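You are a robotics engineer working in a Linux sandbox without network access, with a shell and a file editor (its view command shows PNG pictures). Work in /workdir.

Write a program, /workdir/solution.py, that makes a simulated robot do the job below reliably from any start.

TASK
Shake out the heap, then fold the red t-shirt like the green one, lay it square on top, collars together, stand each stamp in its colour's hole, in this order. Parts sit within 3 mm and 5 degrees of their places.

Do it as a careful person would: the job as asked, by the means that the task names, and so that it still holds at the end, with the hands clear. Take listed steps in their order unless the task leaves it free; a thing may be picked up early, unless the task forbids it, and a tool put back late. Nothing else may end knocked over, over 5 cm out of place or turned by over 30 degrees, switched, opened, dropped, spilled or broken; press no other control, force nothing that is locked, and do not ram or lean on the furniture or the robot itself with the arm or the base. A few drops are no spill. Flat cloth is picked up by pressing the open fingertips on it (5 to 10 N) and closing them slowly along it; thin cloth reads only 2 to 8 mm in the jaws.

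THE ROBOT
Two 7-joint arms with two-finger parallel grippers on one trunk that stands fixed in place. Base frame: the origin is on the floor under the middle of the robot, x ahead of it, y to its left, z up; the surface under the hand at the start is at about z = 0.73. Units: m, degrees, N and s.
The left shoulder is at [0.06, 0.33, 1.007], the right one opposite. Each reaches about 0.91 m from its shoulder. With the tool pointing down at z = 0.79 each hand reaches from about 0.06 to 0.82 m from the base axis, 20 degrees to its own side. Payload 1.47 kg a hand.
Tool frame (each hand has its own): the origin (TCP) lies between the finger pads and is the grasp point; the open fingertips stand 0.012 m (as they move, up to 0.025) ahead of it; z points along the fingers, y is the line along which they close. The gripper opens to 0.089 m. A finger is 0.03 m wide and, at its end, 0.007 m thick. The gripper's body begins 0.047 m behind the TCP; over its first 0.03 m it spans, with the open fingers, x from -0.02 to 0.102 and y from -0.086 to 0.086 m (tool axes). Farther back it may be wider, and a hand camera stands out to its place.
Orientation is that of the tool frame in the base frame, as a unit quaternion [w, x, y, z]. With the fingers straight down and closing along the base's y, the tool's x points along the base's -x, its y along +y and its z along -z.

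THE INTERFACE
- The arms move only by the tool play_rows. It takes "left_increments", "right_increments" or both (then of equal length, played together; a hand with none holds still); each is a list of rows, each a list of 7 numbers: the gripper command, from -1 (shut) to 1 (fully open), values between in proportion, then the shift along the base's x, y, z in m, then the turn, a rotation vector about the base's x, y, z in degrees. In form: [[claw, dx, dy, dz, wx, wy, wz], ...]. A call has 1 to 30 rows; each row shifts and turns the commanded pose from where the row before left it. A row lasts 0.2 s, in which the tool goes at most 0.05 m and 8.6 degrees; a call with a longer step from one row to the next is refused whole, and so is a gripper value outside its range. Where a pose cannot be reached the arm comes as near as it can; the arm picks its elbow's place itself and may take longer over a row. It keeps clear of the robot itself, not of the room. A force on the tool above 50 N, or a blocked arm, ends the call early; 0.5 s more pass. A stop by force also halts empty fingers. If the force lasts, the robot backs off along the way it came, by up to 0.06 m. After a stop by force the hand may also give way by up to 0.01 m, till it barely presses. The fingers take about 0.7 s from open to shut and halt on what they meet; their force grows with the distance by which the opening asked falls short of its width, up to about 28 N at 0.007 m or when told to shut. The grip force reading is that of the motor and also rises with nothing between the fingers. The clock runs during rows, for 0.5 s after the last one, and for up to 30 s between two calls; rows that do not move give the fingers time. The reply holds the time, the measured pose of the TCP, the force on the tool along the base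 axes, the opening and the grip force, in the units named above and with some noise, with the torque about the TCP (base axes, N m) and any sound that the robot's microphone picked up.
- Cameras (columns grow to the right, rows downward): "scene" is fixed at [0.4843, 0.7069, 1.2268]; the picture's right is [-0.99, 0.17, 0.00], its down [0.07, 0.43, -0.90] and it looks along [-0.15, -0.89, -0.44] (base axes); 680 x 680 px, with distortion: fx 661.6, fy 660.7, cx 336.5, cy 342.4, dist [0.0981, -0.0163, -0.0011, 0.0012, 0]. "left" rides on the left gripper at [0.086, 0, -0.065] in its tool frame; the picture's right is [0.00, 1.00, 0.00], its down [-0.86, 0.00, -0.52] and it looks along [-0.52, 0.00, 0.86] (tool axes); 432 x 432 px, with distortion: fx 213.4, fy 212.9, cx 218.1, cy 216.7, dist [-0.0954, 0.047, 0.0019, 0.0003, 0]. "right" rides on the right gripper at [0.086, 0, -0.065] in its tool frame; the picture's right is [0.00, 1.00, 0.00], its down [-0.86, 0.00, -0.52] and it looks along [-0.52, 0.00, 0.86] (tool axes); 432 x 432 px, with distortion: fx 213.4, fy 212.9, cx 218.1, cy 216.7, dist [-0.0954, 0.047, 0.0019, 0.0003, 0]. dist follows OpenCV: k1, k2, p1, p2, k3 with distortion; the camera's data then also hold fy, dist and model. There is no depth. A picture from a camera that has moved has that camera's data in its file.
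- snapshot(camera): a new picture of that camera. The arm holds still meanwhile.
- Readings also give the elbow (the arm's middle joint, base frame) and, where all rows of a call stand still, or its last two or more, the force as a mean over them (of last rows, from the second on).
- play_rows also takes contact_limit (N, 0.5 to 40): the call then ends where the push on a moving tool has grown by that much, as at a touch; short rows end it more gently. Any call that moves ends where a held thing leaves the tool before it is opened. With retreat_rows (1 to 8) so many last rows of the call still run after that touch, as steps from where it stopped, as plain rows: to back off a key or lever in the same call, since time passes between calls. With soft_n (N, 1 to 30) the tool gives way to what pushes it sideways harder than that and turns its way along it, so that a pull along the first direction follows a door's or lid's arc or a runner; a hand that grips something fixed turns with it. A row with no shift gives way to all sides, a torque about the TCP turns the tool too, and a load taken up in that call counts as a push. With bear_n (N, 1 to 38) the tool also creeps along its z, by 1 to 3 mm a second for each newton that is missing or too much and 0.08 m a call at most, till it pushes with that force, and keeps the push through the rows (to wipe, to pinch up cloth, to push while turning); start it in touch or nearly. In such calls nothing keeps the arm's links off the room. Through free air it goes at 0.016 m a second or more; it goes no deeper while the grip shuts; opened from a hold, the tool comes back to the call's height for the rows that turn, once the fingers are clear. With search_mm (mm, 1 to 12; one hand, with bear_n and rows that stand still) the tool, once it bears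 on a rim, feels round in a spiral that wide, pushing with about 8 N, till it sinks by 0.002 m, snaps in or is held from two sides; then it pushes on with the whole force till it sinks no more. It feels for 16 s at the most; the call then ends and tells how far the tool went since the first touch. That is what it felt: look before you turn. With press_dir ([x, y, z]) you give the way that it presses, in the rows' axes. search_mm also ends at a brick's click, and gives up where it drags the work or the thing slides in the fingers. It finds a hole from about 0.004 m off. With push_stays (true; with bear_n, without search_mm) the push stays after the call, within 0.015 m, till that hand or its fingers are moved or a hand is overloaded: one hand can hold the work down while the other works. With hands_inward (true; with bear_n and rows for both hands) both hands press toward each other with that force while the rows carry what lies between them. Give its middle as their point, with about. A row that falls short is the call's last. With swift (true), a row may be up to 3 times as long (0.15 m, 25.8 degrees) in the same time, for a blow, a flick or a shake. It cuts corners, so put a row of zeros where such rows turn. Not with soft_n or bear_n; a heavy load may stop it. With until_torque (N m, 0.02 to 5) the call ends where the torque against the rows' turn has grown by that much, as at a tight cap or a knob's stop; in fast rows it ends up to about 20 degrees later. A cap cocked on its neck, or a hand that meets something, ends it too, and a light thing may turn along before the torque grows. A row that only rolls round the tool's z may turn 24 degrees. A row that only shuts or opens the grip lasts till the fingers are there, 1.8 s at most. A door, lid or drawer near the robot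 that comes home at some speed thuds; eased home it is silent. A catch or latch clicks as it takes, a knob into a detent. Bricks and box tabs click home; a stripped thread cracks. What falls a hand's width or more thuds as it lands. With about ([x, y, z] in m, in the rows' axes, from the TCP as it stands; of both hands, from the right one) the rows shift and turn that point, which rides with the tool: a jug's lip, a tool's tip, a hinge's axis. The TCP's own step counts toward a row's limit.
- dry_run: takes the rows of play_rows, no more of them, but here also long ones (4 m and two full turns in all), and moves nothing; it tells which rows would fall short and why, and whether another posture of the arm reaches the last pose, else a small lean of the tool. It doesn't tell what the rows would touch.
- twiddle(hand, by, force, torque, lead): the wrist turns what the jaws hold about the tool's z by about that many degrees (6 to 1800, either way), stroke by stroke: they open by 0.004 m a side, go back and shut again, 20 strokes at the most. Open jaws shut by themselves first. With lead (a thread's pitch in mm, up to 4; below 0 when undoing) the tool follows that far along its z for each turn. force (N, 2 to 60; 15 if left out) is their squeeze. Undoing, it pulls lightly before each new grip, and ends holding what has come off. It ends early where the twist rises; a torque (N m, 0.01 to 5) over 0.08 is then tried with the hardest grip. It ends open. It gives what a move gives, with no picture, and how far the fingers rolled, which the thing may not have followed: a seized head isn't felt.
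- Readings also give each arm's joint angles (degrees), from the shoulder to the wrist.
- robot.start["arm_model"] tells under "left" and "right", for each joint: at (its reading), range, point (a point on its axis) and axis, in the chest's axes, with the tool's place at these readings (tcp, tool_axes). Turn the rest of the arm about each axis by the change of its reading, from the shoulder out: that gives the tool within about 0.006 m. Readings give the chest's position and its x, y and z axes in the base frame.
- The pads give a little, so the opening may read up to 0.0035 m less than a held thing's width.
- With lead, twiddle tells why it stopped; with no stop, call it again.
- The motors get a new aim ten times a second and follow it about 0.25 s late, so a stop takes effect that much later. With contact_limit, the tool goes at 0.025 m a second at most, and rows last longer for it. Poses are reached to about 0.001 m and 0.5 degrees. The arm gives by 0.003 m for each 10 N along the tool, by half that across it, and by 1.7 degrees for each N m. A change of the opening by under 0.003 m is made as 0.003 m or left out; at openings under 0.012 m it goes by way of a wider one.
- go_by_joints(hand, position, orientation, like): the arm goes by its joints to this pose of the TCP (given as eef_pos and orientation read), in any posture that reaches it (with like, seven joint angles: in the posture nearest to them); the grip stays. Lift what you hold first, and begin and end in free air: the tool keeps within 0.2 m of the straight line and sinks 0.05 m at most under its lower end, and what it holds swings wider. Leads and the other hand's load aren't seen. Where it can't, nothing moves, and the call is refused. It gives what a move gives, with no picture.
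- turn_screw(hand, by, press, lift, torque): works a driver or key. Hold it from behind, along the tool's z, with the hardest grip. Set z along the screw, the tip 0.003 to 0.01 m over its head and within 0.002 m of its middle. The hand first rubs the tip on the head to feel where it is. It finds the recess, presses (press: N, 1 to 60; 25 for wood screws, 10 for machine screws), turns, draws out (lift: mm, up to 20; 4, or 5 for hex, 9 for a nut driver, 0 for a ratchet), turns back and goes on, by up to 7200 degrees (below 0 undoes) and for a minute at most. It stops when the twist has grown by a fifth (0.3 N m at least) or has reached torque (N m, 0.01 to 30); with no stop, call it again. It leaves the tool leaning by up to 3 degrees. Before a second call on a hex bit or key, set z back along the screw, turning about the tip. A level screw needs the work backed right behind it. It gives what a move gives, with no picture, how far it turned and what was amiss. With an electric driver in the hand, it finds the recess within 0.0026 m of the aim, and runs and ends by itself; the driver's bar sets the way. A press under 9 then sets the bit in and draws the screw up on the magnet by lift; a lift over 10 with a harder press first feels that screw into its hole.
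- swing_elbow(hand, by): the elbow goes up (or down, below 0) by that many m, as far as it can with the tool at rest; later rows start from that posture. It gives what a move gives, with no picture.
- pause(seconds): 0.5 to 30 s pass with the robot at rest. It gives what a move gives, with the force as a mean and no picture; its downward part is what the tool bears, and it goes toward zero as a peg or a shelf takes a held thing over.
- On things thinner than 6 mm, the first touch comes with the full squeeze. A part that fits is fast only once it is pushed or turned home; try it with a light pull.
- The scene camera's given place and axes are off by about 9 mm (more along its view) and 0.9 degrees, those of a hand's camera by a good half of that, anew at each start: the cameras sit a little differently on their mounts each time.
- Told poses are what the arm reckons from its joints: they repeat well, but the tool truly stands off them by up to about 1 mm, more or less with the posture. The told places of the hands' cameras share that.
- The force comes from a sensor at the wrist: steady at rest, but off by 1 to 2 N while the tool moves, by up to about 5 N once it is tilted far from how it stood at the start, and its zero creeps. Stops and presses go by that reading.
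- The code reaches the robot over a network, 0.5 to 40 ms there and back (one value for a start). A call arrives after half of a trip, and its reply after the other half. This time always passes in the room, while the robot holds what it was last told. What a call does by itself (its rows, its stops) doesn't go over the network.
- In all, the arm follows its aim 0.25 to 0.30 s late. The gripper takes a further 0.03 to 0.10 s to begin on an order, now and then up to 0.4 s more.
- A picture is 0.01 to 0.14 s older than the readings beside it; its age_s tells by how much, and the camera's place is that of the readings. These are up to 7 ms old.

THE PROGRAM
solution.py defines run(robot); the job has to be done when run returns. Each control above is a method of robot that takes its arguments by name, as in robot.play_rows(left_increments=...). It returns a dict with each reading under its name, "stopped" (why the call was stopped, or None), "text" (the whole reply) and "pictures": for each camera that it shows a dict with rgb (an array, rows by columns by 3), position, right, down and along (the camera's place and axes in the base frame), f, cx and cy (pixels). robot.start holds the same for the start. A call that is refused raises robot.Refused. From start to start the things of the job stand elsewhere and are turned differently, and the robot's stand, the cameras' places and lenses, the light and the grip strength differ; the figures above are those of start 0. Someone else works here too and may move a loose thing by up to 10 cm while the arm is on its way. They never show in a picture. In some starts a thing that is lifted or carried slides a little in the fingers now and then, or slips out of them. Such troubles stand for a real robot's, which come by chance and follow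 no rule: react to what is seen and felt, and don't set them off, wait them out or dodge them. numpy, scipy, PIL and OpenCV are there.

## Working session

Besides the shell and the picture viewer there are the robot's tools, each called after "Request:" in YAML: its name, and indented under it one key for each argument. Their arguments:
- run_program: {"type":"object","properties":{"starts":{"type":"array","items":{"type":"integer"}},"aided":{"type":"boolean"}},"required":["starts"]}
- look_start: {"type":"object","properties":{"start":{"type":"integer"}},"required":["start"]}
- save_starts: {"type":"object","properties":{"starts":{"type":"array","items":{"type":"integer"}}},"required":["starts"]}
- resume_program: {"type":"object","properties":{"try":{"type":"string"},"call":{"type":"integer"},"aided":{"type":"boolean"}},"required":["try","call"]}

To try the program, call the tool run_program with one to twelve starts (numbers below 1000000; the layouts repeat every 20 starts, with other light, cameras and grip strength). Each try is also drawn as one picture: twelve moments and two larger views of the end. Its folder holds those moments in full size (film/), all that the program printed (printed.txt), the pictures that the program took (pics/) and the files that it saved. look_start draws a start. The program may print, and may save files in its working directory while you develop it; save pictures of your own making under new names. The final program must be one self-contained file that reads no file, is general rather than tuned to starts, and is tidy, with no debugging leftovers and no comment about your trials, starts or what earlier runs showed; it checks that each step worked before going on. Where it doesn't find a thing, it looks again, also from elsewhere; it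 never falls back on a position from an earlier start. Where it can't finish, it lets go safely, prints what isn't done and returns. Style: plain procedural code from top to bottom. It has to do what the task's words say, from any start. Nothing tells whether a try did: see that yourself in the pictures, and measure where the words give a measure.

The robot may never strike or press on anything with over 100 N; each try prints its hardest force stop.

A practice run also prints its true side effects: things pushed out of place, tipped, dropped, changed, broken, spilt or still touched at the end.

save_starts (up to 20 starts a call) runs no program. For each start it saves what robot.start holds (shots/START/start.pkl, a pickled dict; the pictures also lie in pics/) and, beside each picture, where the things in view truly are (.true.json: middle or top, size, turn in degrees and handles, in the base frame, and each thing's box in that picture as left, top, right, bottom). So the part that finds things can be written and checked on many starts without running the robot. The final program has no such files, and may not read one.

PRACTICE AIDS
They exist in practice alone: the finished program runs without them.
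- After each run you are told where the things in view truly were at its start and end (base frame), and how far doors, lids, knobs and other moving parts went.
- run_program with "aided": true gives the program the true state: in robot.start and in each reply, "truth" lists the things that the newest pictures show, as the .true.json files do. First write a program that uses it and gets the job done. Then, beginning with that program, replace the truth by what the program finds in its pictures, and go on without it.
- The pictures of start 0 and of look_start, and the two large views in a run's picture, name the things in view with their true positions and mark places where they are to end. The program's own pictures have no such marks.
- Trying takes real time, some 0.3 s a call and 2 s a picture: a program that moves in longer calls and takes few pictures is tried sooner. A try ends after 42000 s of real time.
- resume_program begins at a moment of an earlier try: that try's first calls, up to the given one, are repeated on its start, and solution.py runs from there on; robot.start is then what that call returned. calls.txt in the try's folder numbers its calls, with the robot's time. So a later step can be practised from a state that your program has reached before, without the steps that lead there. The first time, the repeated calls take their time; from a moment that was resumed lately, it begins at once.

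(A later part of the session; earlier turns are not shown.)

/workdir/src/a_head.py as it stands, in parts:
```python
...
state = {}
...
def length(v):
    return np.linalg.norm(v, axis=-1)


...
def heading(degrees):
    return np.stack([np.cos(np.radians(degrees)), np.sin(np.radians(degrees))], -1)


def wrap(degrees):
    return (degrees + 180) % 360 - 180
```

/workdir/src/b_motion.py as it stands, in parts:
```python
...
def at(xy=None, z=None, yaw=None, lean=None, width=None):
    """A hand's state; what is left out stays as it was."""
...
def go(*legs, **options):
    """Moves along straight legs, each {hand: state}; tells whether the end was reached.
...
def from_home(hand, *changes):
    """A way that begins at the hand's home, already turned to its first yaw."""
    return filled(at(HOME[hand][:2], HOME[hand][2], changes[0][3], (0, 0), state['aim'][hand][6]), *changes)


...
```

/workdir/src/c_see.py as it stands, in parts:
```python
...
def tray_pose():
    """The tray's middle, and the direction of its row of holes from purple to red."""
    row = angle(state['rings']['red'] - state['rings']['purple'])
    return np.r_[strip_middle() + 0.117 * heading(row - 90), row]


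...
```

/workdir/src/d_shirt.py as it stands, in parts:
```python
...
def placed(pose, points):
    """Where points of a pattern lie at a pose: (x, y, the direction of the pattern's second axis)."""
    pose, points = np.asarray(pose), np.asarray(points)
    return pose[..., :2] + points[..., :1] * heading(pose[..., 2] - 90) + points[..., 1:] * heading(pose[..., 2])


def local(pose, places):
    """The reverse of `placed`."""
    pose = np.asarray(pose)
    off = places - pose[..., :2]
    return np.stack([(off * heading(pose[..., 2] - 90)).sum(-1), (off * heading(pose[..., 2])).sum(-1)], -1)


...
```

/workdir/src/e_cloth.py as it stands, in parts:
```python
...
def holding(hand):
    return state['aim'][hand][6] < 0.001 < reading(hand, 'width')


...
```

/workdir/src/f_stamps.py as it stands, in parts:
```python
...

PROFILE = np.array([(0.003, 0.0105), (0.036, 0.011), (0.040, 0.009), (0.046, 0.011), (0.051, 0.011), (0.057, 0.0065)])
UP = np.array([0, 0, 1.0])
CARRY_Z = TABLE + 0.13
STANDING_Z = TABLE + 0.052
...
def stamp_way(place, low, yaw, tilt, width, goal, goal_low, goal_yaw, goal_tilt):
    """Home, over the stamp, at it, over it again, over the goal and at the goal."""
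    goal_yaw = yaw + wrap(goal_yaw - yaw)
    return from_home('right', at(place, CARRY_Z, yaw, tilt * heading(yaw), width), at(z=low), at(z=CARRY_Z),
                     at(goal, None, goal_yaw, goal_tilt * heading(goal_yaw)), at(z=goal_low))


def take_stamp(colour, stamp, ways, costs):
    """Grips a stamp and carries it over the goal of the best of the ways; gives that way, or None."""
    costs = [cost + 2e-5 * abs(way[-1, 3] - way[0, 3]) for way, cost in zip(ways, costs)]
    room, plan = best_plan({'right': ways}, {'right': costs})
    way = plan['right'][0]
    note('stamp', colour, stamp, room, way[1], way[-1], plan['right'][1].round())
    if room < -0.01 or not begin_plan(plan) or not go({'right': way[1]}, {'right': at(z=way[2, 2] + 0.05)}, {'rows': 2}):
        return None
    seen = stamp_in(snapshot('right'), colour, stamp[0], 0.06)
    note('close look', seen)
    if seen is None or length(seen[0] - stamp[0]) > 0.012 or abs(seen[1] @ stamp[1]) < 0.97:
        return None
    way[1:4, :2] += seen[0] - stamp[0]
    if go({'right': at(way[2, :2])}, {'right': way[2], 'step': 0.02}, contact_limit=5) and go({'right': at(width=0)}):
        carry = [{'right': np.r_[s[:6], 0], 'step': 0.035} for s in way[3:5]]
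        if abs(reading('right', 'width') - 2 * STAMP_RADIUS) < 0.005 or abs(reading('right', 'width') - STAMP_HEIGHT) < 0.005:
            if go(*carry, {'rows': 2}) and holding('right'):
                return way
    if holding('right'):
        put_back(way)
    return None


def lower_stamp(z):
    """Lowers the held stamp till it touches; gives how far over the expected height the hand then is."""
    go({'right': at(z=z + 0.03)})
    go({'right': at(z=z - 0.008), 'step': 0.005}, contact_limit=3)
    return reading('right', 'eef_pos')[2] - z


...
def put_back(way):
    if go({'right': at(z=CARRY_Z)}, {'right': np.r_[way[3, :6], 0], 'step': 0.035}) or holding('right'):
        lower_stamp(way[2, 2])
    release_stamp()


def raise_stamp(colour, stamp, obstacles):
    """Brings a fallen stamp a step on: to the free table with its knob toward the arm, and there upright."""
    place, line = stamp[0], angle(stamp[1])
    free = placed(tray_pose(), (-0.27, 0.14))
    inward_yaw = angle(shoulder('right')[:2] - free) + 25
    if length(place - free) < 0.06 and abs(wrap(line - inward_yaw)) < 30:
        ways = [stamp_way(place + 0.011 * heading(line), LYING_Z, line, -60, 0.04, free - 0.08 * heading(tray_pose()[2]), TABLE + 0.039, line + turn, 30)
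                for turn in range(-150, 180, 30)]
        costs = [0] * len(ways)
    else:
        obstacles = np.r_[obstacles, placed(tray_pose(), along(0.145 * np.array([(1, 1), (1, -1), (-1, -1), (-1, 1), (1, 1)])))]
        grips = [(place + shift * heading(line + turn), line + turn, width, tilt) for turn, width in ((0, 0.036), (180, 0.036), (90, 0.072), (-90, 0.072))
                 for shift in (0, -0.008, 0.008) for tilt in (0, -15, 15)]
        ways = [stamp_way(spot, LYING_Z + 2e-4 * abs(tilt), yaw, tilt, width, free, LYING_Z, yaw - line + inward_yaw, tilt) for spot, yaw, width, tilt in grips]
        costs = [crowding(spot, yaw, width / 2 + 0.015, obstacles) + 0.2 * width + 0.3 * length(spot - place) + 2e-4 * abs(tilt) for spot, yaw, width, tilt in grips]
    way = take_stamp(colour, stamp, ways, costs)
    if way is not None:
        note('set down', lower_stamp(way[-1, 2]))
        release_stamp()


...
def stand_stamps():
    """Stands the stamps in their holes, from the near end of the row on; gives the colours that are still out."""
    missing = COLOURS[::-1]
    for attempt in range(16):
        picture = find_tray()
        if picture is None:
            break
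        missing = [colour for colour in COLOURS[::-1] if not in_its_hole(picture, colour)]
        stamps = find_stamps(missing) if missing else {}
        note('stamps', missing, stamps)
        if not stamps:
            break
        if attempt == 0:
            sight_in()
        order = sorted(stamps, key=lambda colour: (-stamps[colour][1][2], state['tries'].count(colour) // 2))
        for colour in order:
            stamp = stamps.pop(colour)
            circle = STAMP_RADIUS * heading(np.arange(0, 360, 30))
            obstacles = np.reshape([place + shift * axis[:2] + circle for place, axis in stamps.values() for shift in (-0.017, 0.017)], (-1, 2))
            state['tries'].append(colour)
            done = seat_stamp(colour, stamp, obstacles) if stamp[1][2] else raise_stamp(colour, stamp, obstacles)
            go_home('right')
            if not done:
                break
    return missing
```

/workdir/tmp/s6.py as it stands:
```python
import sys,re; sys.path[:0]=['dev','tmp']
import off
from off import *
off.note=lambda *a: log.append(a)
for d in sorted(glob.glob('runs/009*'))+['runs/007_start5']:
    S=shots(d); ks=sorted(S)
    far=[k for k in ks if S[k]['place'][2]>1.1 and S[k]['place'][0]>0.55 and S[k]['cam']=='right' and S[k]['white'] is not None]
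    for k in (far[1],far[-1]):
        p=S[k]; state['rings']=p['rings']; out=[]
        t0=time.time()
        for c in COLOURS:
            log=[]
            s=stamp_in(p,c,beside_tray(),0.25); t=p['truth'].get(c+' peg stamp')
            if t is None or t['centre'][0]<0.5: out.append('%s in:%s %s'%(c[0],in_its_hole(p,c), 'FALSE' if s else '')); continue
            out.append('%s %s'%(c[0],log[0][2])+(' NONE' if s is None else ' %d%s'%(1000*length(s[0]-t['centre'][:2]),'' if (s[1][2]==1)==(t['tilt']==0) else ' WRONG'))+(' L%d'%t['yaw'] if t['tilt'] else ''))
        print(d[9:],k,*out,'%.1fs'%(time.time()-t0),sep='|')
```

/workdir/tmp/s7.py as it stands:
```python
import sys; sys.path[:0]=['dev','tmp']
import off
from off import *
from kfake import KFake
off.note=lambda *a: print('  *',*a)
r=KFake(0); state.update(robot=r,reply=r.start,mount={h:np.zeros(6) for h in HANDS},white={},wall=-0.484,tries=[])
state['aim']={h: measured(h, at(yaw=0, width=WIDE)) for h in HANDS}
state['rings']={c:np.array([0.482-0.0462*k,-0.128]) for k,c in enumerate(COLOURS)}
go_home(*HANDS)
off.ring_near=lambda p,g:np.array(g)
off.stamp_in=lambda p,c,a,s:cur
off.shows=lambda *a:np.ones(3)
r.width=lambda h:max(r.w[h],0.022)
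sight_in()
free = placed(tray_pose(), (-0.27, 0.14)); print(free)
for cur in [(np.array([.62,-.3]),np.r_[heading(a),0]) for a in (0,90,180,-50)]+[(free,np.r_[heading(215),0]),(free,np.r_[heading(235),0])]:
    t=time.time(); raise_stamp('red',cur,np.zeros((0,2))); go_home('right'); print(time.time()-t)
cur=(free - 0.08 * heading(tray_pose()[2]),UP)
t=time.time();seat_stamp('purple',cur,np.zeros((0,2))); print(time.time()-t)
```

```bash
cd /workdir && python3 - <<'E'
s=open('src/f_stamps.py').read()
def rep(a,b):
    global s
    assert a in s, a
    s=s.replace(a,b)
rep("[(0.003, 0.0105), (0.036, 0.011), (0.040, 0.009), (0.046, 0.011), (0.051, 0.011), (0.057, 0.0065)]","[(0.005, 0.0105), (0.038, 0.011), (0.042, 0.009), (0.048, 0.011), (0.053, 0.011), (0.059, 0.0065)]")
rep('''    """Home, over the stamp, at it, over it again, over the goal and at the goal."""
    goal_yaw = yaw + wrap(goal_yaw - yaw)
    return from_home('right', at(place, CARRY_Z, yaw, tilt * heading(yaw), width), at(z=low), at(z=CARRY_Z),
                     at(goal, None, goal_yaw, goal_tilt * heading(goal_yaw)), at(z=goal_low))
''','''    """Home, over the stamp, at it, up again, round the tray's corner, over the goal and at the goal."""
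    goal_yaw = yaw + wrap(goal_yaw - yaw)
    start, end = local(tray_pose(), np.array([place, goal]))
    corner, beside = placed(tray_pose(), [(min(start[0], -0.19), min(start[1], 0.23)), (min(end[0], -0.19), end[1])])
    return from_home('right', at(place, CARRY_Z, yaw, tilt * heading(yaw), width), at(z=low), at(z=CARRY_Z), at(corner),
                     at(beside, None, goal_yaw, goal_tilt * heading(goal_yaw)), at(goal), at(z=goal_low))
''')
rep("for s in way[3:5]]","for s in way[3:-1]]")
rep('''    if go({'right': at(z=CARRY_Z)}, {'right': np.r_[way[3, :6], 0], 'step': 0.035}) or holding('right'):
        lower_stamp(way[2, 2])
''','''    if state['aim']['right'][2] > STANDING_Z + 0.002:
        back = way[3:-1][:1 + np.argmin(length(way[3:-1, :2] - state['aim']['right'][:2]))][::-1]
        if go({'right': at(z=CARRY_Z)}, *[{'right': np.r_[s[:6], 0], 'step': 0.035} for s in back]):
            lower_stamp(way[2, 2])
''')
rep('''    free = placed(tray_pose(), (-0.27, 0.14))
''','''    free = free_place()
''')
rep('''def raise_stamp(''','''def free_place():
    return placed(tray_pose(), (-0.27, 0.14))


def raise_stamp(''')
rep('''        order = sorted(stamps, key=lambda colour: (-stamps[colour][1][2], state['tries'].count(colour) // 2))
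        for colour in order:
''','''        rank = {colour: state['tries'].count(colour) // 4 * 2 + (0 if axis[2] else length(place - free_place())) for colour, (place, axis) in stamps.items()}
        for colour in sorted(rank, key=rank.get):
''')
open('src/f_stamps.py','w').write(s)
E
python3 tmp/s7.py | grep -v "^  \* \(close\|set\)" | cut -c1-200; python3 tmp/s6.py | cut -c1-250 | tail -12; cat dev/cfake.py; cat tmp/t2.py
```

```text
  * sight in 0.006222270617233419 [array([ 0.3896, -0.128 ]), array([ 0.3896, -0.128 ])]
[0.5065 0.025 ]
  * stamp red (array([ 0.62, -0.3 ]), array([1., 0., 0.])) 0.04193626457523264 [  0.62   -0.3     0.86  180.     -0.      0.      0.036] [ 0.5065  0.025   0.757  63.4998  0.      0.      0.036 ] [-93.
0.5465190410614014
  * stamp red (array([ 0.62, -0.3 ]), array([0., 1., 0.])) 0.031544088931144666 [  0.62   -0.3     0.86   90.     -0.    -15.      0.036] [  0.5065   0.025    0.757  243.4998   6.693   13.424    0.036
0.4845597743988037
  * stamp red (array([ 0.62, -0.3 ]), array([-1.,  0.,  0.])) 0.049438023107337095 [  0.62   -0.3     0.86  180.     -0.      0.      0.036] [  0.5065   0.025    0.757  243.4998  -0.      -0.       0.
0.42131495475769043
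  * stamp red (array([ 0.62, -0.3 ]), array([ 0.6428, -0.766 ,  0.    ])) 0.05070117778157594 [  0.62   -0.3     0.86  130.     -0.      0.      0.036] [ 0.5065  0.025   0.757  63.4998  0.      0.    
0.4305908679962158
  * stamp red (array([0.5065, 0.025 ]), array([-0.8192, -0.5736,  0.    ])) -0.007178984569633062 [   0.4975    0.0187    0.86   -145.       49.1491   34.4146    0.04  ] [   0.4265    0.025     0.769 
0.22038507461547852
  * stamp red (array([0.5065, 0.025 ]), array([-0.5736, -0.8192,  0.    ])) 0.04099113136415326 [   0.5002    0.016     0.86   -125.       34.4146   49.1491    0.04  ] [   0.4265    0.025     0.769  -
0.2222728729248047
  * stamp purple (array([0.4265, 0.025 ]), array([0., 0., 1.])) 0.03346175571457136 [  0.4265   0.025    0.86   195.     -23.1822  -6.2117   0.044 ] [  0.251  -0.128   0.786 180.    -24.      0.      
  * hole [ 0.251 -0.128] [ 0.251 -0.128]
  * off [0. 0.]
  * depth -0.008000000000000007
2.2034454345703125
start5|53|r [0.89, 0.42, 0.42] 1|o [0.87, 0.52, 0.51] 2|y [0.8, 0.41, 0.42] 1|g [0.67, 0.36, 0.36] 1|b [0.85, 0.52, 0.53] 0|p [0.87, 0.35, 0.35] 1|0.2s
start5|53|r [0.89, 0.42, 0.42] 1|o [0.87, 0.52, 0.51] 2|y [0.8, 0.41, 0.42] 1|g [0.67, 0.36, 0.36] 1|b [0.85, 0.52, 0.53] 0|p [0.87, 0.35, 0.35] 1|0.2s
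start6|53|r [0.9, 0.47, 0.48] 0|o [0.89, 0.59, 0.58] 0|y [0.79, 0.46, 0.47] 0|g [0.66, 0.43, 0.42] 1|b [0.87, 0.39, 0.39] 1|p [0.85, 0.42, 0.41] 2|0.2s
start6|86|r [0.9, 0.47, 0.47] 0|o [0.89, 0.6, 0.59] 0|y [0.79, 0.47, 0.47] 0|g [0.63, 0.4, 0.4] 1|b [0.87, 0.39, 0.39] 1|p in:True |0.2s
start7|53|r [0.9, 0.43, 0.43] 1|o [0.86, 0.43, 0.43] 1|y [0.83, 0.57, 0.57] 1|g [0.58, 0.36, 0.36] 1|b [0.87, 0.36, 0.36] 1|p [0.85, 0.41, 0.4] 2|0.2s
start7|94|r [0.9, 0.51, 0.52] 1|o [0.84, 0.44, 0.44] 1|y [0.82, 0.68, 0.69] 1|g [0.77, 0.32, 0.31] 1|b [0.82, 0.48, 0.49] 2|p in:True |0.2s
start8|53|r [0.89, 0.36, 0.35] 1|o [0.88, 0.59, 0.58] 1|y [0.82, 0.51, 0.52] 1|g [0.77, 0.37, 0.37] 1|b [0.85, 0.41, 0.41] 1|p [0.85, 0.47, 0.46] 0|0.2s
start8|114|r [0.41, 0.85, 0.83] 4 L-28|o [0.86, 0.67, 0.67] 1|y [0.52, 0.68, 0.68] 3 L-58|g in:False |b [0.81, 0.54, 0.53] 1|p in:True |0.2s
start9|53|r [0.89, 0.38, 0.38] 2|o [0.77, 0.49, 0.48] 2|y [0.73, 0.38, 0.38] 0|g [0.5, 0.31, 0.31] 2|b [0.85, 0.51, 0.52] 1|p [0.82, 0.43, 0.42] 0|0.2s
start9|107|r [0.9, 0.51, 0.52] 1|o [0.8, 0.39, 0.39] 1|y [0.61, 0.51, 0.5] 0|g [0.68, 0.33, 0.33] 0|b in:True |p in:True |0.1s
start5|57|r [0.89, 0.6, 0.61] 2|o [0.85, 0.39, 0.39] 2|y [0.8, 0.53, 0.54] 1|g [0.68, 0.34, 0.35] 2|b [0.85, 0.68, 0.68] 2|p [0.85, 0.51, 0.51] 2|0.2s
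start5|108|r [0.59, 0.84, 0.85] 0 L-26|o [0.84, 0.4, 0.39] 2|y [0.79, 0.55, 0.55] 1|g [0.69, 0.35, 0.35] 1|b [0.85, 0.69, 0.68] 1|p [0.56, 0.75, 0.77] 2 L19|0.2s
"""Kinematic robot + a crude one-layer cloth + flat-shaded pictures: for code paths only."""
import sys; sys.path.insert(0, '/workdir/dev')
import off
from kfake import *
from scipy.spatial import Delaunay
WHITE = np.array([200., 195, 185])
def paint(t, v=0.55): return tuple(float(x) for x in np.array(TINTS[t]) * 3 * WHITE * v)
class CFake(KFake):
    def __init__(s, k, seed=0, flat=None):
        super().__init__(k)
        s.dy = -0.2 * (k == 13); rng = np.random.default_rng(seed)
        rim = along(np.r_[OUTLINE, OUTLINE[:1]], 0.02); poly = OUTLINE.astype(np.float32)
        G = grid((-0.24, 0.0), (0.25, 0.42), 0.02).reshape(-1, 2)
        G = G[[cv2.pointPolygonTest(poly, tuple(map(float, p)), True) > 0.011 for p in G]]
        s.uv = np.r_[rim, G]; T = Delaunay(s.uv + rng.normal(0, 1e-5, s.uv.shape)).simplices
        s.T = T[[cv2.pointPolygonTest(poly, tuple(map(float, p)), True) > 0.0005 for p in s.uv[T].mean(1)]]
        E = np.unique(np.sort(np.r_[s.T[:, :2], s.T[:, 1:], s.T[:, ::2]], 1), axis=0)
        n = len(s.uv); s.E = E; s.L = length(s.uv[E[:, 0]] - s.uv[E[:, 1]])
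        D = np.zeros((len(E), n)); D[np.arange(len(E)), E[:, 0]] = 1; D[np.arange(len(E)), E[:, 1]] = -1
        import scipy.sparse as sp
        s.k = 150.; s.Dt = sp.csr_matrix(D.T); s.A = np.eye(n) + s.k * D.T @ D
        s.pins = {}; s.factor()
        if flat is not None:
            s.x = np.c_[placed(flat, s.uv), np.full(n, TABLE)]
        else:
            p = s.uv - (0, 0.2)
            for _ in range(3):
                d = heading(rng.uniform(0, 360)); c = np.median(p @ d); p = p - 2 * np.maximum(p @ d - c - 0.02, 0)[:, None] * d
            s.x = np.c_[p - p.mean(0) + (0.42, 0.155 + s.dy), np.full(n, TABLE)]
        s.v = np.zeros((n, 3)); s.awake = 0; s.cost = 0; s.film = []; s.prev = {}
    def factor(s):
        s.idx = np.concatenate([p[0] for p in s.pins.values()] + [np.zeros(0, int)]).astype(int)
        A = s.A.copy(); A[s.idx, s.idx] += 3000; s.inv = np.linalg.inv(A).astype(np.float32)
    def width(s, h): return s.w[h] if s.w[h] > 0.005 else 0.004 * (h in s.pins)
    def row(s, kw):
        for h in HANDS:
            if s.w[h] < 0.005 and s.prev.get(h, (0, 0, 1))[2] >= 0.005:
                q = s.R[h].inv().apply(s.x - s.p[h])
                idx = np.where((np.abs(q[:, 0]) < 0.017) & (np.abs(q[:, 1]) < 0.019) & (q[:, 2] < 0.04) & (q[:, 2] > 0))[0]
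                if len(idx): s.pins[h] = idx, q[idx] * (1, 0.9, 1); s.factor()
            if s.w[h] > 0.005 and h in s.pins: del s.pins[h]; s.factor()
        now = {h: s.R[h].apply(q) + s.p[h] for h, (i, q) in s.pins.items()}
        s.awake = 6 if s.pins else s.awake - 1
        if s.awake > 0:
            s.cost += 0.2; goal = np.concatenate(list(now.values()) + [np.zeros((0, 3))]); was = s.x[s.idx].copy(); N = 12; dt = 0.2 / N
            for i in range(N):
                y = s.x + dt * s.v * 0.95 + (0, 0, -9.8 * dt * dt); x = y.copy(); tgt = was + (goal - was) * (i + 1) / N; f = np.zeros_like(x)
                for it in range(8):
                    d = x[s.E[:, 0]] - x[s.E[:, 1]]; l = length(d) + 1e-9
                    b = y + f + s.k * (s.Dt @ (d * (s.L / l)[:, None])); b[s.idx] += 3000 * tgt
                    x = s.x + s.inv @ (b - s.A @ s.x - np.bincount(s.idx, minlength=len(x))[:, None] * 3000 * s.x).astype(np.float32)
                    f[:, 2] = np.maximum(f[:, 2] + (TABLE - x[:, 2]) * 1.0, 0)
                    t = f[:, :2] - (x - s.x)[:, :2]; f[:, :2] = t * np.minimum(1, 0.6 * f[:, 2] / (length(t) + 1e-12))[:, None]
                x[:, 2] = np.maximum(x[:, 2], TABLE)
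                s.v = (x - s.x) / dt; s.x = x
        else: s.v *= 0
        s.prev = {h: (0, 0, s.w[h]) for h in HANDS}
        if kw.get('contact_limit') and len(s.pins) == 2:
            m = [s.uv[s.pins[h][0]].mean(0) for h in HANDS]
            if length(now['left'].mean(0) - now['right'].mean(0)) > length(m[0] - m[1]): return 'touch'
    def snapshot(s, camera):
        p = s.camera(camera); p['place'] = p['position']; p['axes'] = np.array([p['right'], p['down'], p['along']])
        im = np.zeros((432, 432, 3), np.uint8); im[:] = paint('wood')
        def fill(xy, z, col):
            px = project(p, xy, z)
            if px.min() > -2000: cv2.fillPoly(im, [np.round(px * 16).astype(np.int32)], col, cv2.LINE_AA, 4)
        box = lambda c, a, b: along(np.array(c) + np.array([(-a, -b), (a, -b), (a, b), (-a, b), (-a, -b)]), 0.02)
        disc = lambda c, r: np.array(c) + r * heading(np.arange(0, 360, 10))
        fill(box((0.367, -0.128 + s.dy), 0.145, 0.025), STRIP_Z, paint('white', 1))
        for i, c in enumerate(COLOURS): fill(disc((0.482 - 0.0462 * i, -0.128 + s.dy), 0.02), STRIP_Z, paint(c))
        fill(box((0.367, -0.268 + s.dy), 0.108, 0.088), STRIP_Z - 0.004, paint('green')); fill(disc((0.325, -0.268 + s.dy), 0.04), STRIP_Z, paint('white', 1))
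        X = s.x[s.T]; U = s.uv[s.T]
        cr = lambda a: (a[:, 1, 0] - a[:, 0, 0]) * (a[:, 2, 1] - a[:, 0, 1]) - (a[:, 1, 1] - a[:, 0, 1]) * (a[:, 2, 0] - a[:, 0, 0])
        front = cr(X) * cr(U) < 0; flake = front & (length(U.mean(1) - (0, 0.26)) < 0.045)
        for i in np.argsort(flake): fill(X[i, :, :2], X[i, :, 2] + 0.004, paint('white', 1) if flake[i] else paint('red', 0.5 if front[i] else 0.35))
        for side in (1, -1):
            c = np.array([(a, side * (s.w[camera] / 2 + b), c) for a in (-0.015, 0.015) for b in (0, 0.012) for c in (-0.03, 0.018)])
            c = s.R[camera].apply(c) + s.p[camera]; px = project(p, c[:, :2], c[:, 2]); px = px[px.min(1) > -2000]
            if len(px) > 2: cv2.fillConvexPoly(im, cv2.convexHull(px.astype(np.int32)), (25, 25, 25))
        p['rgb'] = im
        if s.p[camera][2] > 1.0: s.film.append(im[..., ::-1].copy())
        return dict(pictures={camera: p})
def start(k, seed=0, flat=None):
    r = CFake(k, seed, flat); st = r.start
    state.clear()
    state.update(robot=r, reply=r.reply(), model=st['arm_model'], chest=np.array(st['chest position']), mount={h: np.zeros(6) for h in HANDS},
                 white={h: WHITE for h in HANDS}, wall=-0.484 + r.dy, began=time.time(),
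                 rings={c: np.array((0.482 - 0.0462 * i, -0.128 + r.dy)) for i, c in enumerate(COLOURS)})
    state['aim'] = {h: measured(h, at(yaw=0, width=WIDE)) for h in HANDS}
    for h in HANDS:
        room, plan = best_plan({h: [from_home(h, at(HOME[h][:2], HOME[h][2], 180, (0, 0), WIDE))]}); begin_plan(plan)
    return r
def verbose(*a):
    print(*[round(v, 4) if isinstance(v, float) else v for v in a], flush=True)
if __name__ == '__main__':
    k, seed = int(sys.argv[1]), int(sys.argv[2])
    show = ('SHIRT', 'STEP', 'FOLDED', 'PILE', 'LAID', 'stretched', 'option')
    off.note = lambda *a: verbose(*(a[:3] if a[0] == 'option' else a)) if a[0] in show else None
    flat = [float(v) for v in sys.argv[3:]] or None
    r = start(k, seed, flat); t = time.time()
    da = off.draw_aside
    def cheat(shirt, pose, side):
        ok = da(shirt, pose, side); u = r.uv - r.uv.mean(0); x = r.x[:, :2] - r.x[:, :2].mean(0)
        th = np.degrees(np.arctan2((u[:, 0] * x[:, 1] - u[:, 1] * x[:, 0]).sum(), (u * x).sum())) + 90
        r.x[:, :2] = placed((*r.x[:, :2].mean(0), th), u); return ok
    off.draw_aside = cheat
    try: fold_shirt()
    finally:
        print('cloth s', round(r.cost), 'robot s', round(r.r['t']), 'real', round(time.time() - t), 'worst', np.min(r.worst, 0)[:3], np.max(r.worst, 0)[3])
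        sheet([r.film[i:i + 7] for i in range(0, len(r.film), 7)], '/workdir/tmp/f%d.png' % seed, 260)
import sys; sys.path.insert(0,'/workdir/dev')
import show
from off import *
import time
ims=[]
for k in (1,2,11,15,16,17,13,0):
    d=f'runs/005_start{k}'
    for s in show.snaps(d):
        if s['tag']!='laid' or s['true']['lies_open']<0.5: continue
        p=load(s['file']); 
        wood=np.median(colours_at(p,grid((0.3,0.0),(0.8,0.5),0.01),TABLE).reshape(-1,3),0)
        px=colours_at(p,grid((0.3,0.0),(0.8,0.5),0.01),TABLE).reshape(-1,3); px=px[px[:,1]>np.percentile(px[:,1],60)]; wood=np.median(px,0)
        p['white']=wood/np.array(TINTS['wood'])/3*1.35
        t=time.time(); sh=garment([p],(0.47,0.17),0.734,'red'); pose=fit_pattern(sh); t=time.time()-t
        G=grid((0.15,-0.15),(0.85,0.55),0.0015); im=bgr(colours_at(p,G,0.734))[::-1,::-1].copy()
        pix=lambda q:np.round(np.c_[(0.55-q[:,1])/0.0015,(0.85-q[:,0])/0.0015]).astype(np.int32)
        cv2.polylines(im,[pix(sh['rim'])],True,(0,255,0)); cv2.polylines(im,[pix(placed(pose,OUTLINE))],True,(255,255,0))
        cv2.putText(im,'%d#%d A=%.3f print=%d t=%.1f'%(k,s['n'],len(sh['cloth'])*CELL**2,len(sh['print']),t),(3,18),0,0.6,(0,255,255),1)
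        ims.append(im)
sheet([ims[i:i+4] for i in range(0,len(ims),4)],'tmp/a.png',466)
print(cv2.contourArea(OUTLINE.astype(np.float32)))
```

```bash
cd /workdir; ls; ls src dev tmp; wc -l src/*.py dev/*.py; cat src/a_head.py src/b_motion.py
```

```text
__pycache__
dev
pics
runs
shots
solution.py
src
start0
tmp
dev:
base.py
build.sh
cfake.py
e1.py
e2.py
e3.py
e4.py
events.py
fake.py
ids.py
kfake.py
kin.py
m_stamps.py
off.py
sheet.py
show.py
srep.py
vis.py
wrap.py

src:
a_head.py
b_motion.py
c_see.py
d_shirt.py
e_cloth.py
f_stamps.py
g_main.py

tmp:
a.png
f1.png
f2.png
f3.png
f4.png
f5.png
log.txt
m_left.png
m_right.png
m_scene.png
ms.py
o1
o2
s1.py
s10.py
s11.py
s12.py
s13.py
s2.py
s3.py
s4.py
s5.py
s6.py
s7.py
s8.py
s9.py
t1.py
t2.py
t3.py
t4.py
t5.py
    55 src/a_head.py
   221 src/b_motion.py
   207 src/c_see.py
   113 src/d_shirt.py
   306 src/e_cloth.py
   226 src/f_stamps.py
    22 src/g_main.py
   151 dev/base.py
   110 dev/cfake.py
    19 dev/e1.py
    43 dev/e2.py
   126 dev/e3.py
    26 dev/e4.py
    10 dev/events.py
    26 dev/fake.py
     4 dev/ids.py
    61 dev/kfake.py
    26 dev/kin.py
    18 dev/m_stamps.py
    40 dev/off.py
    20 dev/sheet.py
    34 dev/show.py
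    13 dev/srep.py
    32 dev/vis.py
    47 dev/wrap.py
  1956 total
"""Shake out a t-shirt, fold it, lay it on the folded one and stand the stamps in their holes.

A hand's state is (x, y, z, yaw, lean x, lean y, opening): the hand's camera looks toward
`yaw`, the fingers close across that direction and point `lean` degrees off straight down.
"""
import time

import cv2
import numpy as np
from scipy.ndimage import map_coordinates
from scipy.optimize import least_squares, linear_sum_assignment
from scipy.spatial.transform import Rotation

HANDS = ('left', 'right')
DOWN = np.diag([-1.0, 1.0, -1.0])
TABLE = 0.73
WIDE = 0.0888
HOME = {'left': (0.44, 0.40, 1.10), 'right': (0.52, -0.27, 1.12)}
CAMERA = np.array([0.086, 0, -0.065])

STRIP_Z = TABLE + 0.024
RING_RADIUS = 0.020
RING_PITCH = 0.0462
STAMP_RADIUS = 0.011
STAMP_HEIGHT = 0.056

# Shares of red, green and blue under white light: the six colours, the tray's card and the table.
COLOURS = ('red', 'orange', 'yellow', 'green', 'blue', 'purple')
TINTS = np.array([(0.572, 0.209, 0.219), (0.551, 0.302, 0.147), (0.475, 0.401, 0.124), (0.270, 0.417, 0.313),
                  (0.261, 0.303, 0.436), (0.333, 0.233, 0.434), (0.447, 0.345, 0.208)])
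WOOD = np.array([0.383, 0.338, 0.279])

state = {}


def unit(v):
    return np.asarray(v, float) / max(np.linalg.norm(v), 1e-9)


def length(v):
    return np.linalg.norm(v, axis=-1)


def angle(v):
    return float(np.degrees(np.arctan2(v[1], v[0])))


def heading(degrees):
    return np.stack([np.cos(np.radians(degrees)), np.sin(np.radians(degrees))], -1)


def wrap(degrees):
    return (degrees + 180) % 360 - 180


# ---------------------------------------------------------------- moving

def at(xy=None, z=None, yaw=None, lean=None, width=None):
    """A hand's state; what is left out stays as it was."""
    s = np.full(7, np.nan)
    for place, value in ((slice(0, 2), xy), (2, z), (3, yaw), (slice(4, 6), lean), (6, width)):
        if value is not None:
            s[place] = value
    return s


def filled(first, *changes):
    """The states that follow from a first one by a series of changes."""
    states = [first]
    for change in changes:
        states.append(np.where(np.isnan(change), states[-1], change))
    return np.array(states)


def frame(s):
    lean = Rotation.from_rotvec(s[..., [5, 4, 4]] * [1, -1, 0], degrees=True)
    return (lean * Rotation.from_rotvec(s[..., 3:4] * [0, 0, 1], degrees=True)).as_matrix() @ DOWN


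def reading(hand, name):
    return np.array(state['reply'][hand + '_' + name], float)


def tool_axes(hand):
    return Rotation.from_quat(np.roll(reading(hand, 'orientation'), -1)).as_matrix()


def measured(hand, near):
    """The state that the hand reads, with the opening and the nearest yaw of `near`."""
    axes = tool_axes(hand)
    lean = unit(axes[:2, 2]) * np.degrees(np.arccos(np.clip(-axes[2, 2], -1, 1)))
    level = Rotation.from_rotvec([-lean[1], lean[0], 0], degrees=True).apply(axes[:, 0])
    return np.array([*reading(hand, 'eef_pos'), near[3] + wrap(angle(-level) - near[3]), *lean, near[6]])


def call(name, **arguments):
    state['reply'] = getattr(state['robot'], name)(**arguments)
    return state['reply']


def go(*legs, **options):
    """Moves along straight legs, each {hand: state}; tells whether the end was reached.

    A leg may also give its least number of `rows`, or the longest `step` of a row.
    """
    hands = [h for h in HANDS if any(h in leg for leg in legs)]
    track = {h: [state['aim'][h]] for h in hands}
    for leg in legs:
        ends = {h: filled(track[h][-1], leg.get(h, at())) for h in hands}
        step = leg.get('step', 0.048)
        need = max(max(length((b - a)[:3]) / step, length((b - a)[3:6]) / (160 * max(step, 0.048))) for a, b in ends.values())
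        rows = max(leg.get('rows', 1), int(np.ceil(need)))
        for h, (a, b) in ends.items():
            track[h] += list(np.linspace(a, b, rows + 1)[1:])
    for first in range(0, len(track[hands[0]]) - 1, 30):
        part = {h: np.array(track[h][first:first + 31]) for h in hands}
        rows = {}
        for h, s in part.items():
            turns = Rotation.from_matrix(frame(s[1:]) @ frame(s[:-1]).transpose(0, 2, 1)).as_rotvec(degrees=True)
            rows[h + '_increments'] = np.c_[np.clip(2 * s[1:, 6] / WIDE - 1, -1, 1), np.diff(s[:, :3], axis=0), turns].tolist()
        reply = call('play_rows', **rows, **options)
        short = bool(reply['stopped']) or 'out of reach' in reply['text']
        for h, s in part.items():
            nearest = s[np.argmin(length(s[:, :3] - reading(h, 'eef_pos')))]
            state['aim'][h] = measured(h, nearest) if short else s[-1]
        if short:
            return False
    return True


def shoulder(hand):
    return np.array(state['model'][hand]['point'][0]) + state['chest']


def reach_lean(hand, xy, z):
    """The least lean, away from the shoulder or toward it, at which the arm reaches a place with ease."""
    away = np.asarray(xy) - shoulder(hand)[:2]
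    leans = np.arange(-30.0, 65.0)
    cos, sin = heading(leans).T
    out = length(away) - 0.076 * cos - 0.247 * sin
    wrist = np.hypot(out, z - shoulder(hand)[2] + 0.247 * cos - 0.076 * sin)
    return unit(away) * leans[np.argmin(np.maximum(wrist - 0.61, 0) + np.maximum(0.16 - out, 0) + 1e-5 * np.abs(leans))]


# ---------------------------------------------------------------- choosing postures

TOOL_BALLS = np.array([[0, 0, -0.25], [0, 0, -0.17], [0, 0, -0.10], [0, 0.045, -0.06], [0, -0.045, -0.06], [0.085, 0, -0.075], [0, 0, 0]])
BALL_RADII = np.array([0.08, 0.065, 0.06, 0.08, 0.06, 0.05, 0.05, 0.045, 0.045, 0.042, 0.03, 0.03, 0.027, 0.025])
ELBOW_TO_WALL = 0.19
ELBOW_TILTS = np.array([(0, 0), (90, 20), (90, 33), (90, 48), (-90, -20), (-90, -33), (-90, -48), (-90, 15), (90, -33), (-90, 33)])


def arm_pose(hand, joints):
    """For many sets of joint angles: the TCP, the tool's axes and each joint's point and axis."""
    model = state['model'][hand]
    axes, origin = np.tile(np.eye(3), (len(joints), 1, 1)), np.tile(state['chest'], (len(joints), 1))
    points, directions = [], []
    for point, axis, change in zip(np.array(model['point']), np.array(model['axis']), (joints - model['at']).T):
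        points.append(axes @ point + origin)
        directions.append(axes @ axis)
        axes = axes @ Rotation.from_rotvec(np.outer(change, axis), degrees=True).as_matrix()
        origin = points[-1] - axes @ point
    return axes @ model['tcp'] + origin, axes @ np.array(model['tool_axes']).T, np.stack(points, 1), np.stack(directions, 1)


def step_toward(hand, joints, states):
    """One least-norm step of the joints toward the states, as the robot's own solver takes it."""
    tcp, axes, points, directions = arm_pose(hand, joints)
    jacobian = np.concatenate([np.cross(directions, tcp[:, None] - points), directions], 2)
    error = np.c_[states[:, :3] - tcp, Rotation.from_matrix(frame(states) @ axes.transpose(0, 2, 1)).as_rotvec()]
    push = np.linalg.solve(jacobian.transpose(0, 2, 1) @ jacobian + 1e-4 * np.eye(6), error[..., None])
    return joints + np.clip(np.degrees(jacobian @ push)[..., 0], -30, 30)


def arm_balls(hand, joints):
    """Balls that cover the arm, and the room (m) left to the wall, the robot's own parts and the arm's limits."""
    tcp, axes, points, directions = arm_pose(hand, joints)
    top, elbow, wrist = points[:, 1], points[:, 3], points[:, 5]
    links = np.stack([(top + elbow) / 2, elbow, elbow - 0.06 * directions[:, 3], (2 * elbow + wrist) / 3, (elbow + 2 * wrist) / 3,
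                      wrist - 0.045 * directions[:, 5], wrist + 0.045 * directions[:, 5]], 1)
    balls = np.concatenate([links, tcp[:, None] + TOOL_BALLS @ axes.transpose(0, 2, 1)], 1)
    low, high = np.array(state['model'][hand]['range']).T
    return balls, np.min([(balls[..., 1] - BALL_RADII).min(1) - state['wall'],
                          elbow[:, 1] - state['wall'] - ELBOW_TO_WALL,
                          (length(balls[..., :2]) - BALL_RADII).min(1),
                          (length(balls[:, 9:, :2] - shoulder(hand)[:2]) - BALL_RADII[9:]).min(1) - 0.06,
                          0.002 * np.minimum(joints - low, high - joints).min(1),
                          0.655 - length(wrist - top)], 0)


def way_home(hand, s):
    """The changes that lift a hand clear of the table and bring it home."""
    return at(z=max(s[2], TABLE + 0.13)), at(HOME[hand][:2], HOME[hand][2], lean=(0, 0), width=WIDE)


def rehearse(hand, ways):
    """Follows each way and the way home with the arm's model, from several postures at its first state.

    Gives for each trial: the way's number, the first posture, the balls along it and the least room.
    """
    number = np.repeat(np.arange(len(ways)), len(ELBOW_TILTS))
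    states = np.array([np.r_[way, filled(way[-1], *way_home(hand, way[-1]))[1:]] for way in ways])[number]
    side = 1 if hand == 'right' else -1
    bearing = angle(states[0, 0, :2] - shoulder(hand)[:2])
    swivel, tilt = np.tile(ELBOW_TILTS, (len(ways), 1)).T
    joints = np.tile([0.0, 0, 0, 105, 0, 85, 0], (len(states), 1))
    joints[:, 0], joints[:, 1], joints[:, 2] = side * bearing + swivel, tilt, -swivel
    joints[:, 6] = side * wrap(bearing + 180 - states[:, 0, 3])
    for rounds in range(16):
        joints[:, 1] = np.where((tilt != 0) & (rounds < 12), tilt, joints[:, 1])
        joints = step_toward(hand, joints, states[:, 0])
    first, now = joints, reading(hand, 'joint angles')
    room = np.min([arm_balls(hand, now + (first - now) * share)[1] + 0.03 * (1 - share) for share in (0.25, 0.5, 0.75, 1.0)], 0)
    track = []
    for a, b in zip(states.transpose(1, 0, 2), states.transpose(1, 0, 2)[1:]):
        steps = int(max(length((b - a)[:, :3]).max() / 0.1, length((b - a)[:, 3:6]).max() / 24)) + 1
        for quarter in np.array_split(np.linspace(a, b, 4 * steps + 1)[1:], 4):
            for between in quarter:
                before, joints = joints, step_toward(hand, joints, between)
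                balls, free = arm_balls(hand, joints)
                singular = np.hypot(np.sin(np.radians(joints[:, 1])), np.cos(np.radians(joints[:, 2])))
                room = np.min([room, free, 0.005 * (20 - np.abs(joints - before).max(1)), 0.15 * (singular - 0.25)], 0)
            track.append(balls)
    return number, first, np.stack(track, 1), room


def best_plan(ways, costs=None):
    """Of each hand's possible ways (rows of states, all equally long) the roomiest set.

    Gives its room and {hand: (way, first posture)}; a hand without ways keeps still.
    """
    trials = {}
    for h in HANDS:
        if h in ways:
            number, first, balls, room = rehearse(h, ways[h])
            worth = np.minimum(room, 0.04) + 0.05 * room - 2e-5 * np.abs(first - reading(h, 'joint angles'))[:, :3].max(1)
            worth -= np.asarray(costs[h])[number] if costs else 0
            ranks = np.argsort(np.argsort(-worth.reshape(-1, len(ELBOW_TILTS)), 1), 1).ravel()
            keep = np.argsort(0.01 * ranks - worth)[:40 if len(ways) == 2 else 300]
            trials[h] = number[keep], first[keep], balls[keep], room[keep], worth[keep]
        else:
            trials[h] = None, None, arm_balls(h, reading(h, 'joint angles')[None])[0][None], np.ones(1), np.zeros(1)
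    left, right = trials['left'], trials['right']
    apart = length(left[2][:, None, :, :, None] - right[2][None, :, :, None]) - BALL_RADII - BALL_RADII[:, None]
    apart = apart.min((2, 3, 4))
    worth = left[4][:, None] + right[4] + np.minimum(apart, 0.04) + 0.05 * apart
    picks = dict(zip(HANDS, np.unravel_index(np.argmax(worth), worth.shape)))
    room = min(apart[picks['left'], picks['right']], *(trials[h][3][picks[h]] for h in HANDS))
    state['worth'] = worth.max()
    return room, {h: (np.array(ways[h][trials[h][0][picks[h]]]), trials[h][1][picks[h]]) for h in ways}


def from_home(hand, *changes):
    """A way that begins at the hand's home, already turned to its first yaw."""
    return filled(at(HOME[hand][:2], HOME[hand][2], changes[0][3], (0, 0), state['aim'][hand][6]), *changes)


def take_posture(hand, s, joints):
    try:
        reply = call('go_by_joints', hand=hand, position=s[:3].tolist(), like=joints.tolist(),
                     orientation=np.roll(Rotation.from_matrix(frame(s)).as_quat(), 1).tolist())
    except state['robot'].Refused:
        return False
    s = np.r_[s[:6], state['aim'][hand][6]]
    state['aim'][hand] = measured(hand, s) if reply['stopped'] else s
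    return not reply['stopped']


def begin_plan(plan):
    return all(take_posture(h, way[0], joints) for h, (way, joints) in plan.items())


def go_home(*hands):
    go(*[dict(zip(hands, changes)) for changes in zip(*[way_home(h, state['aim'][h]) for h in hands])])
```

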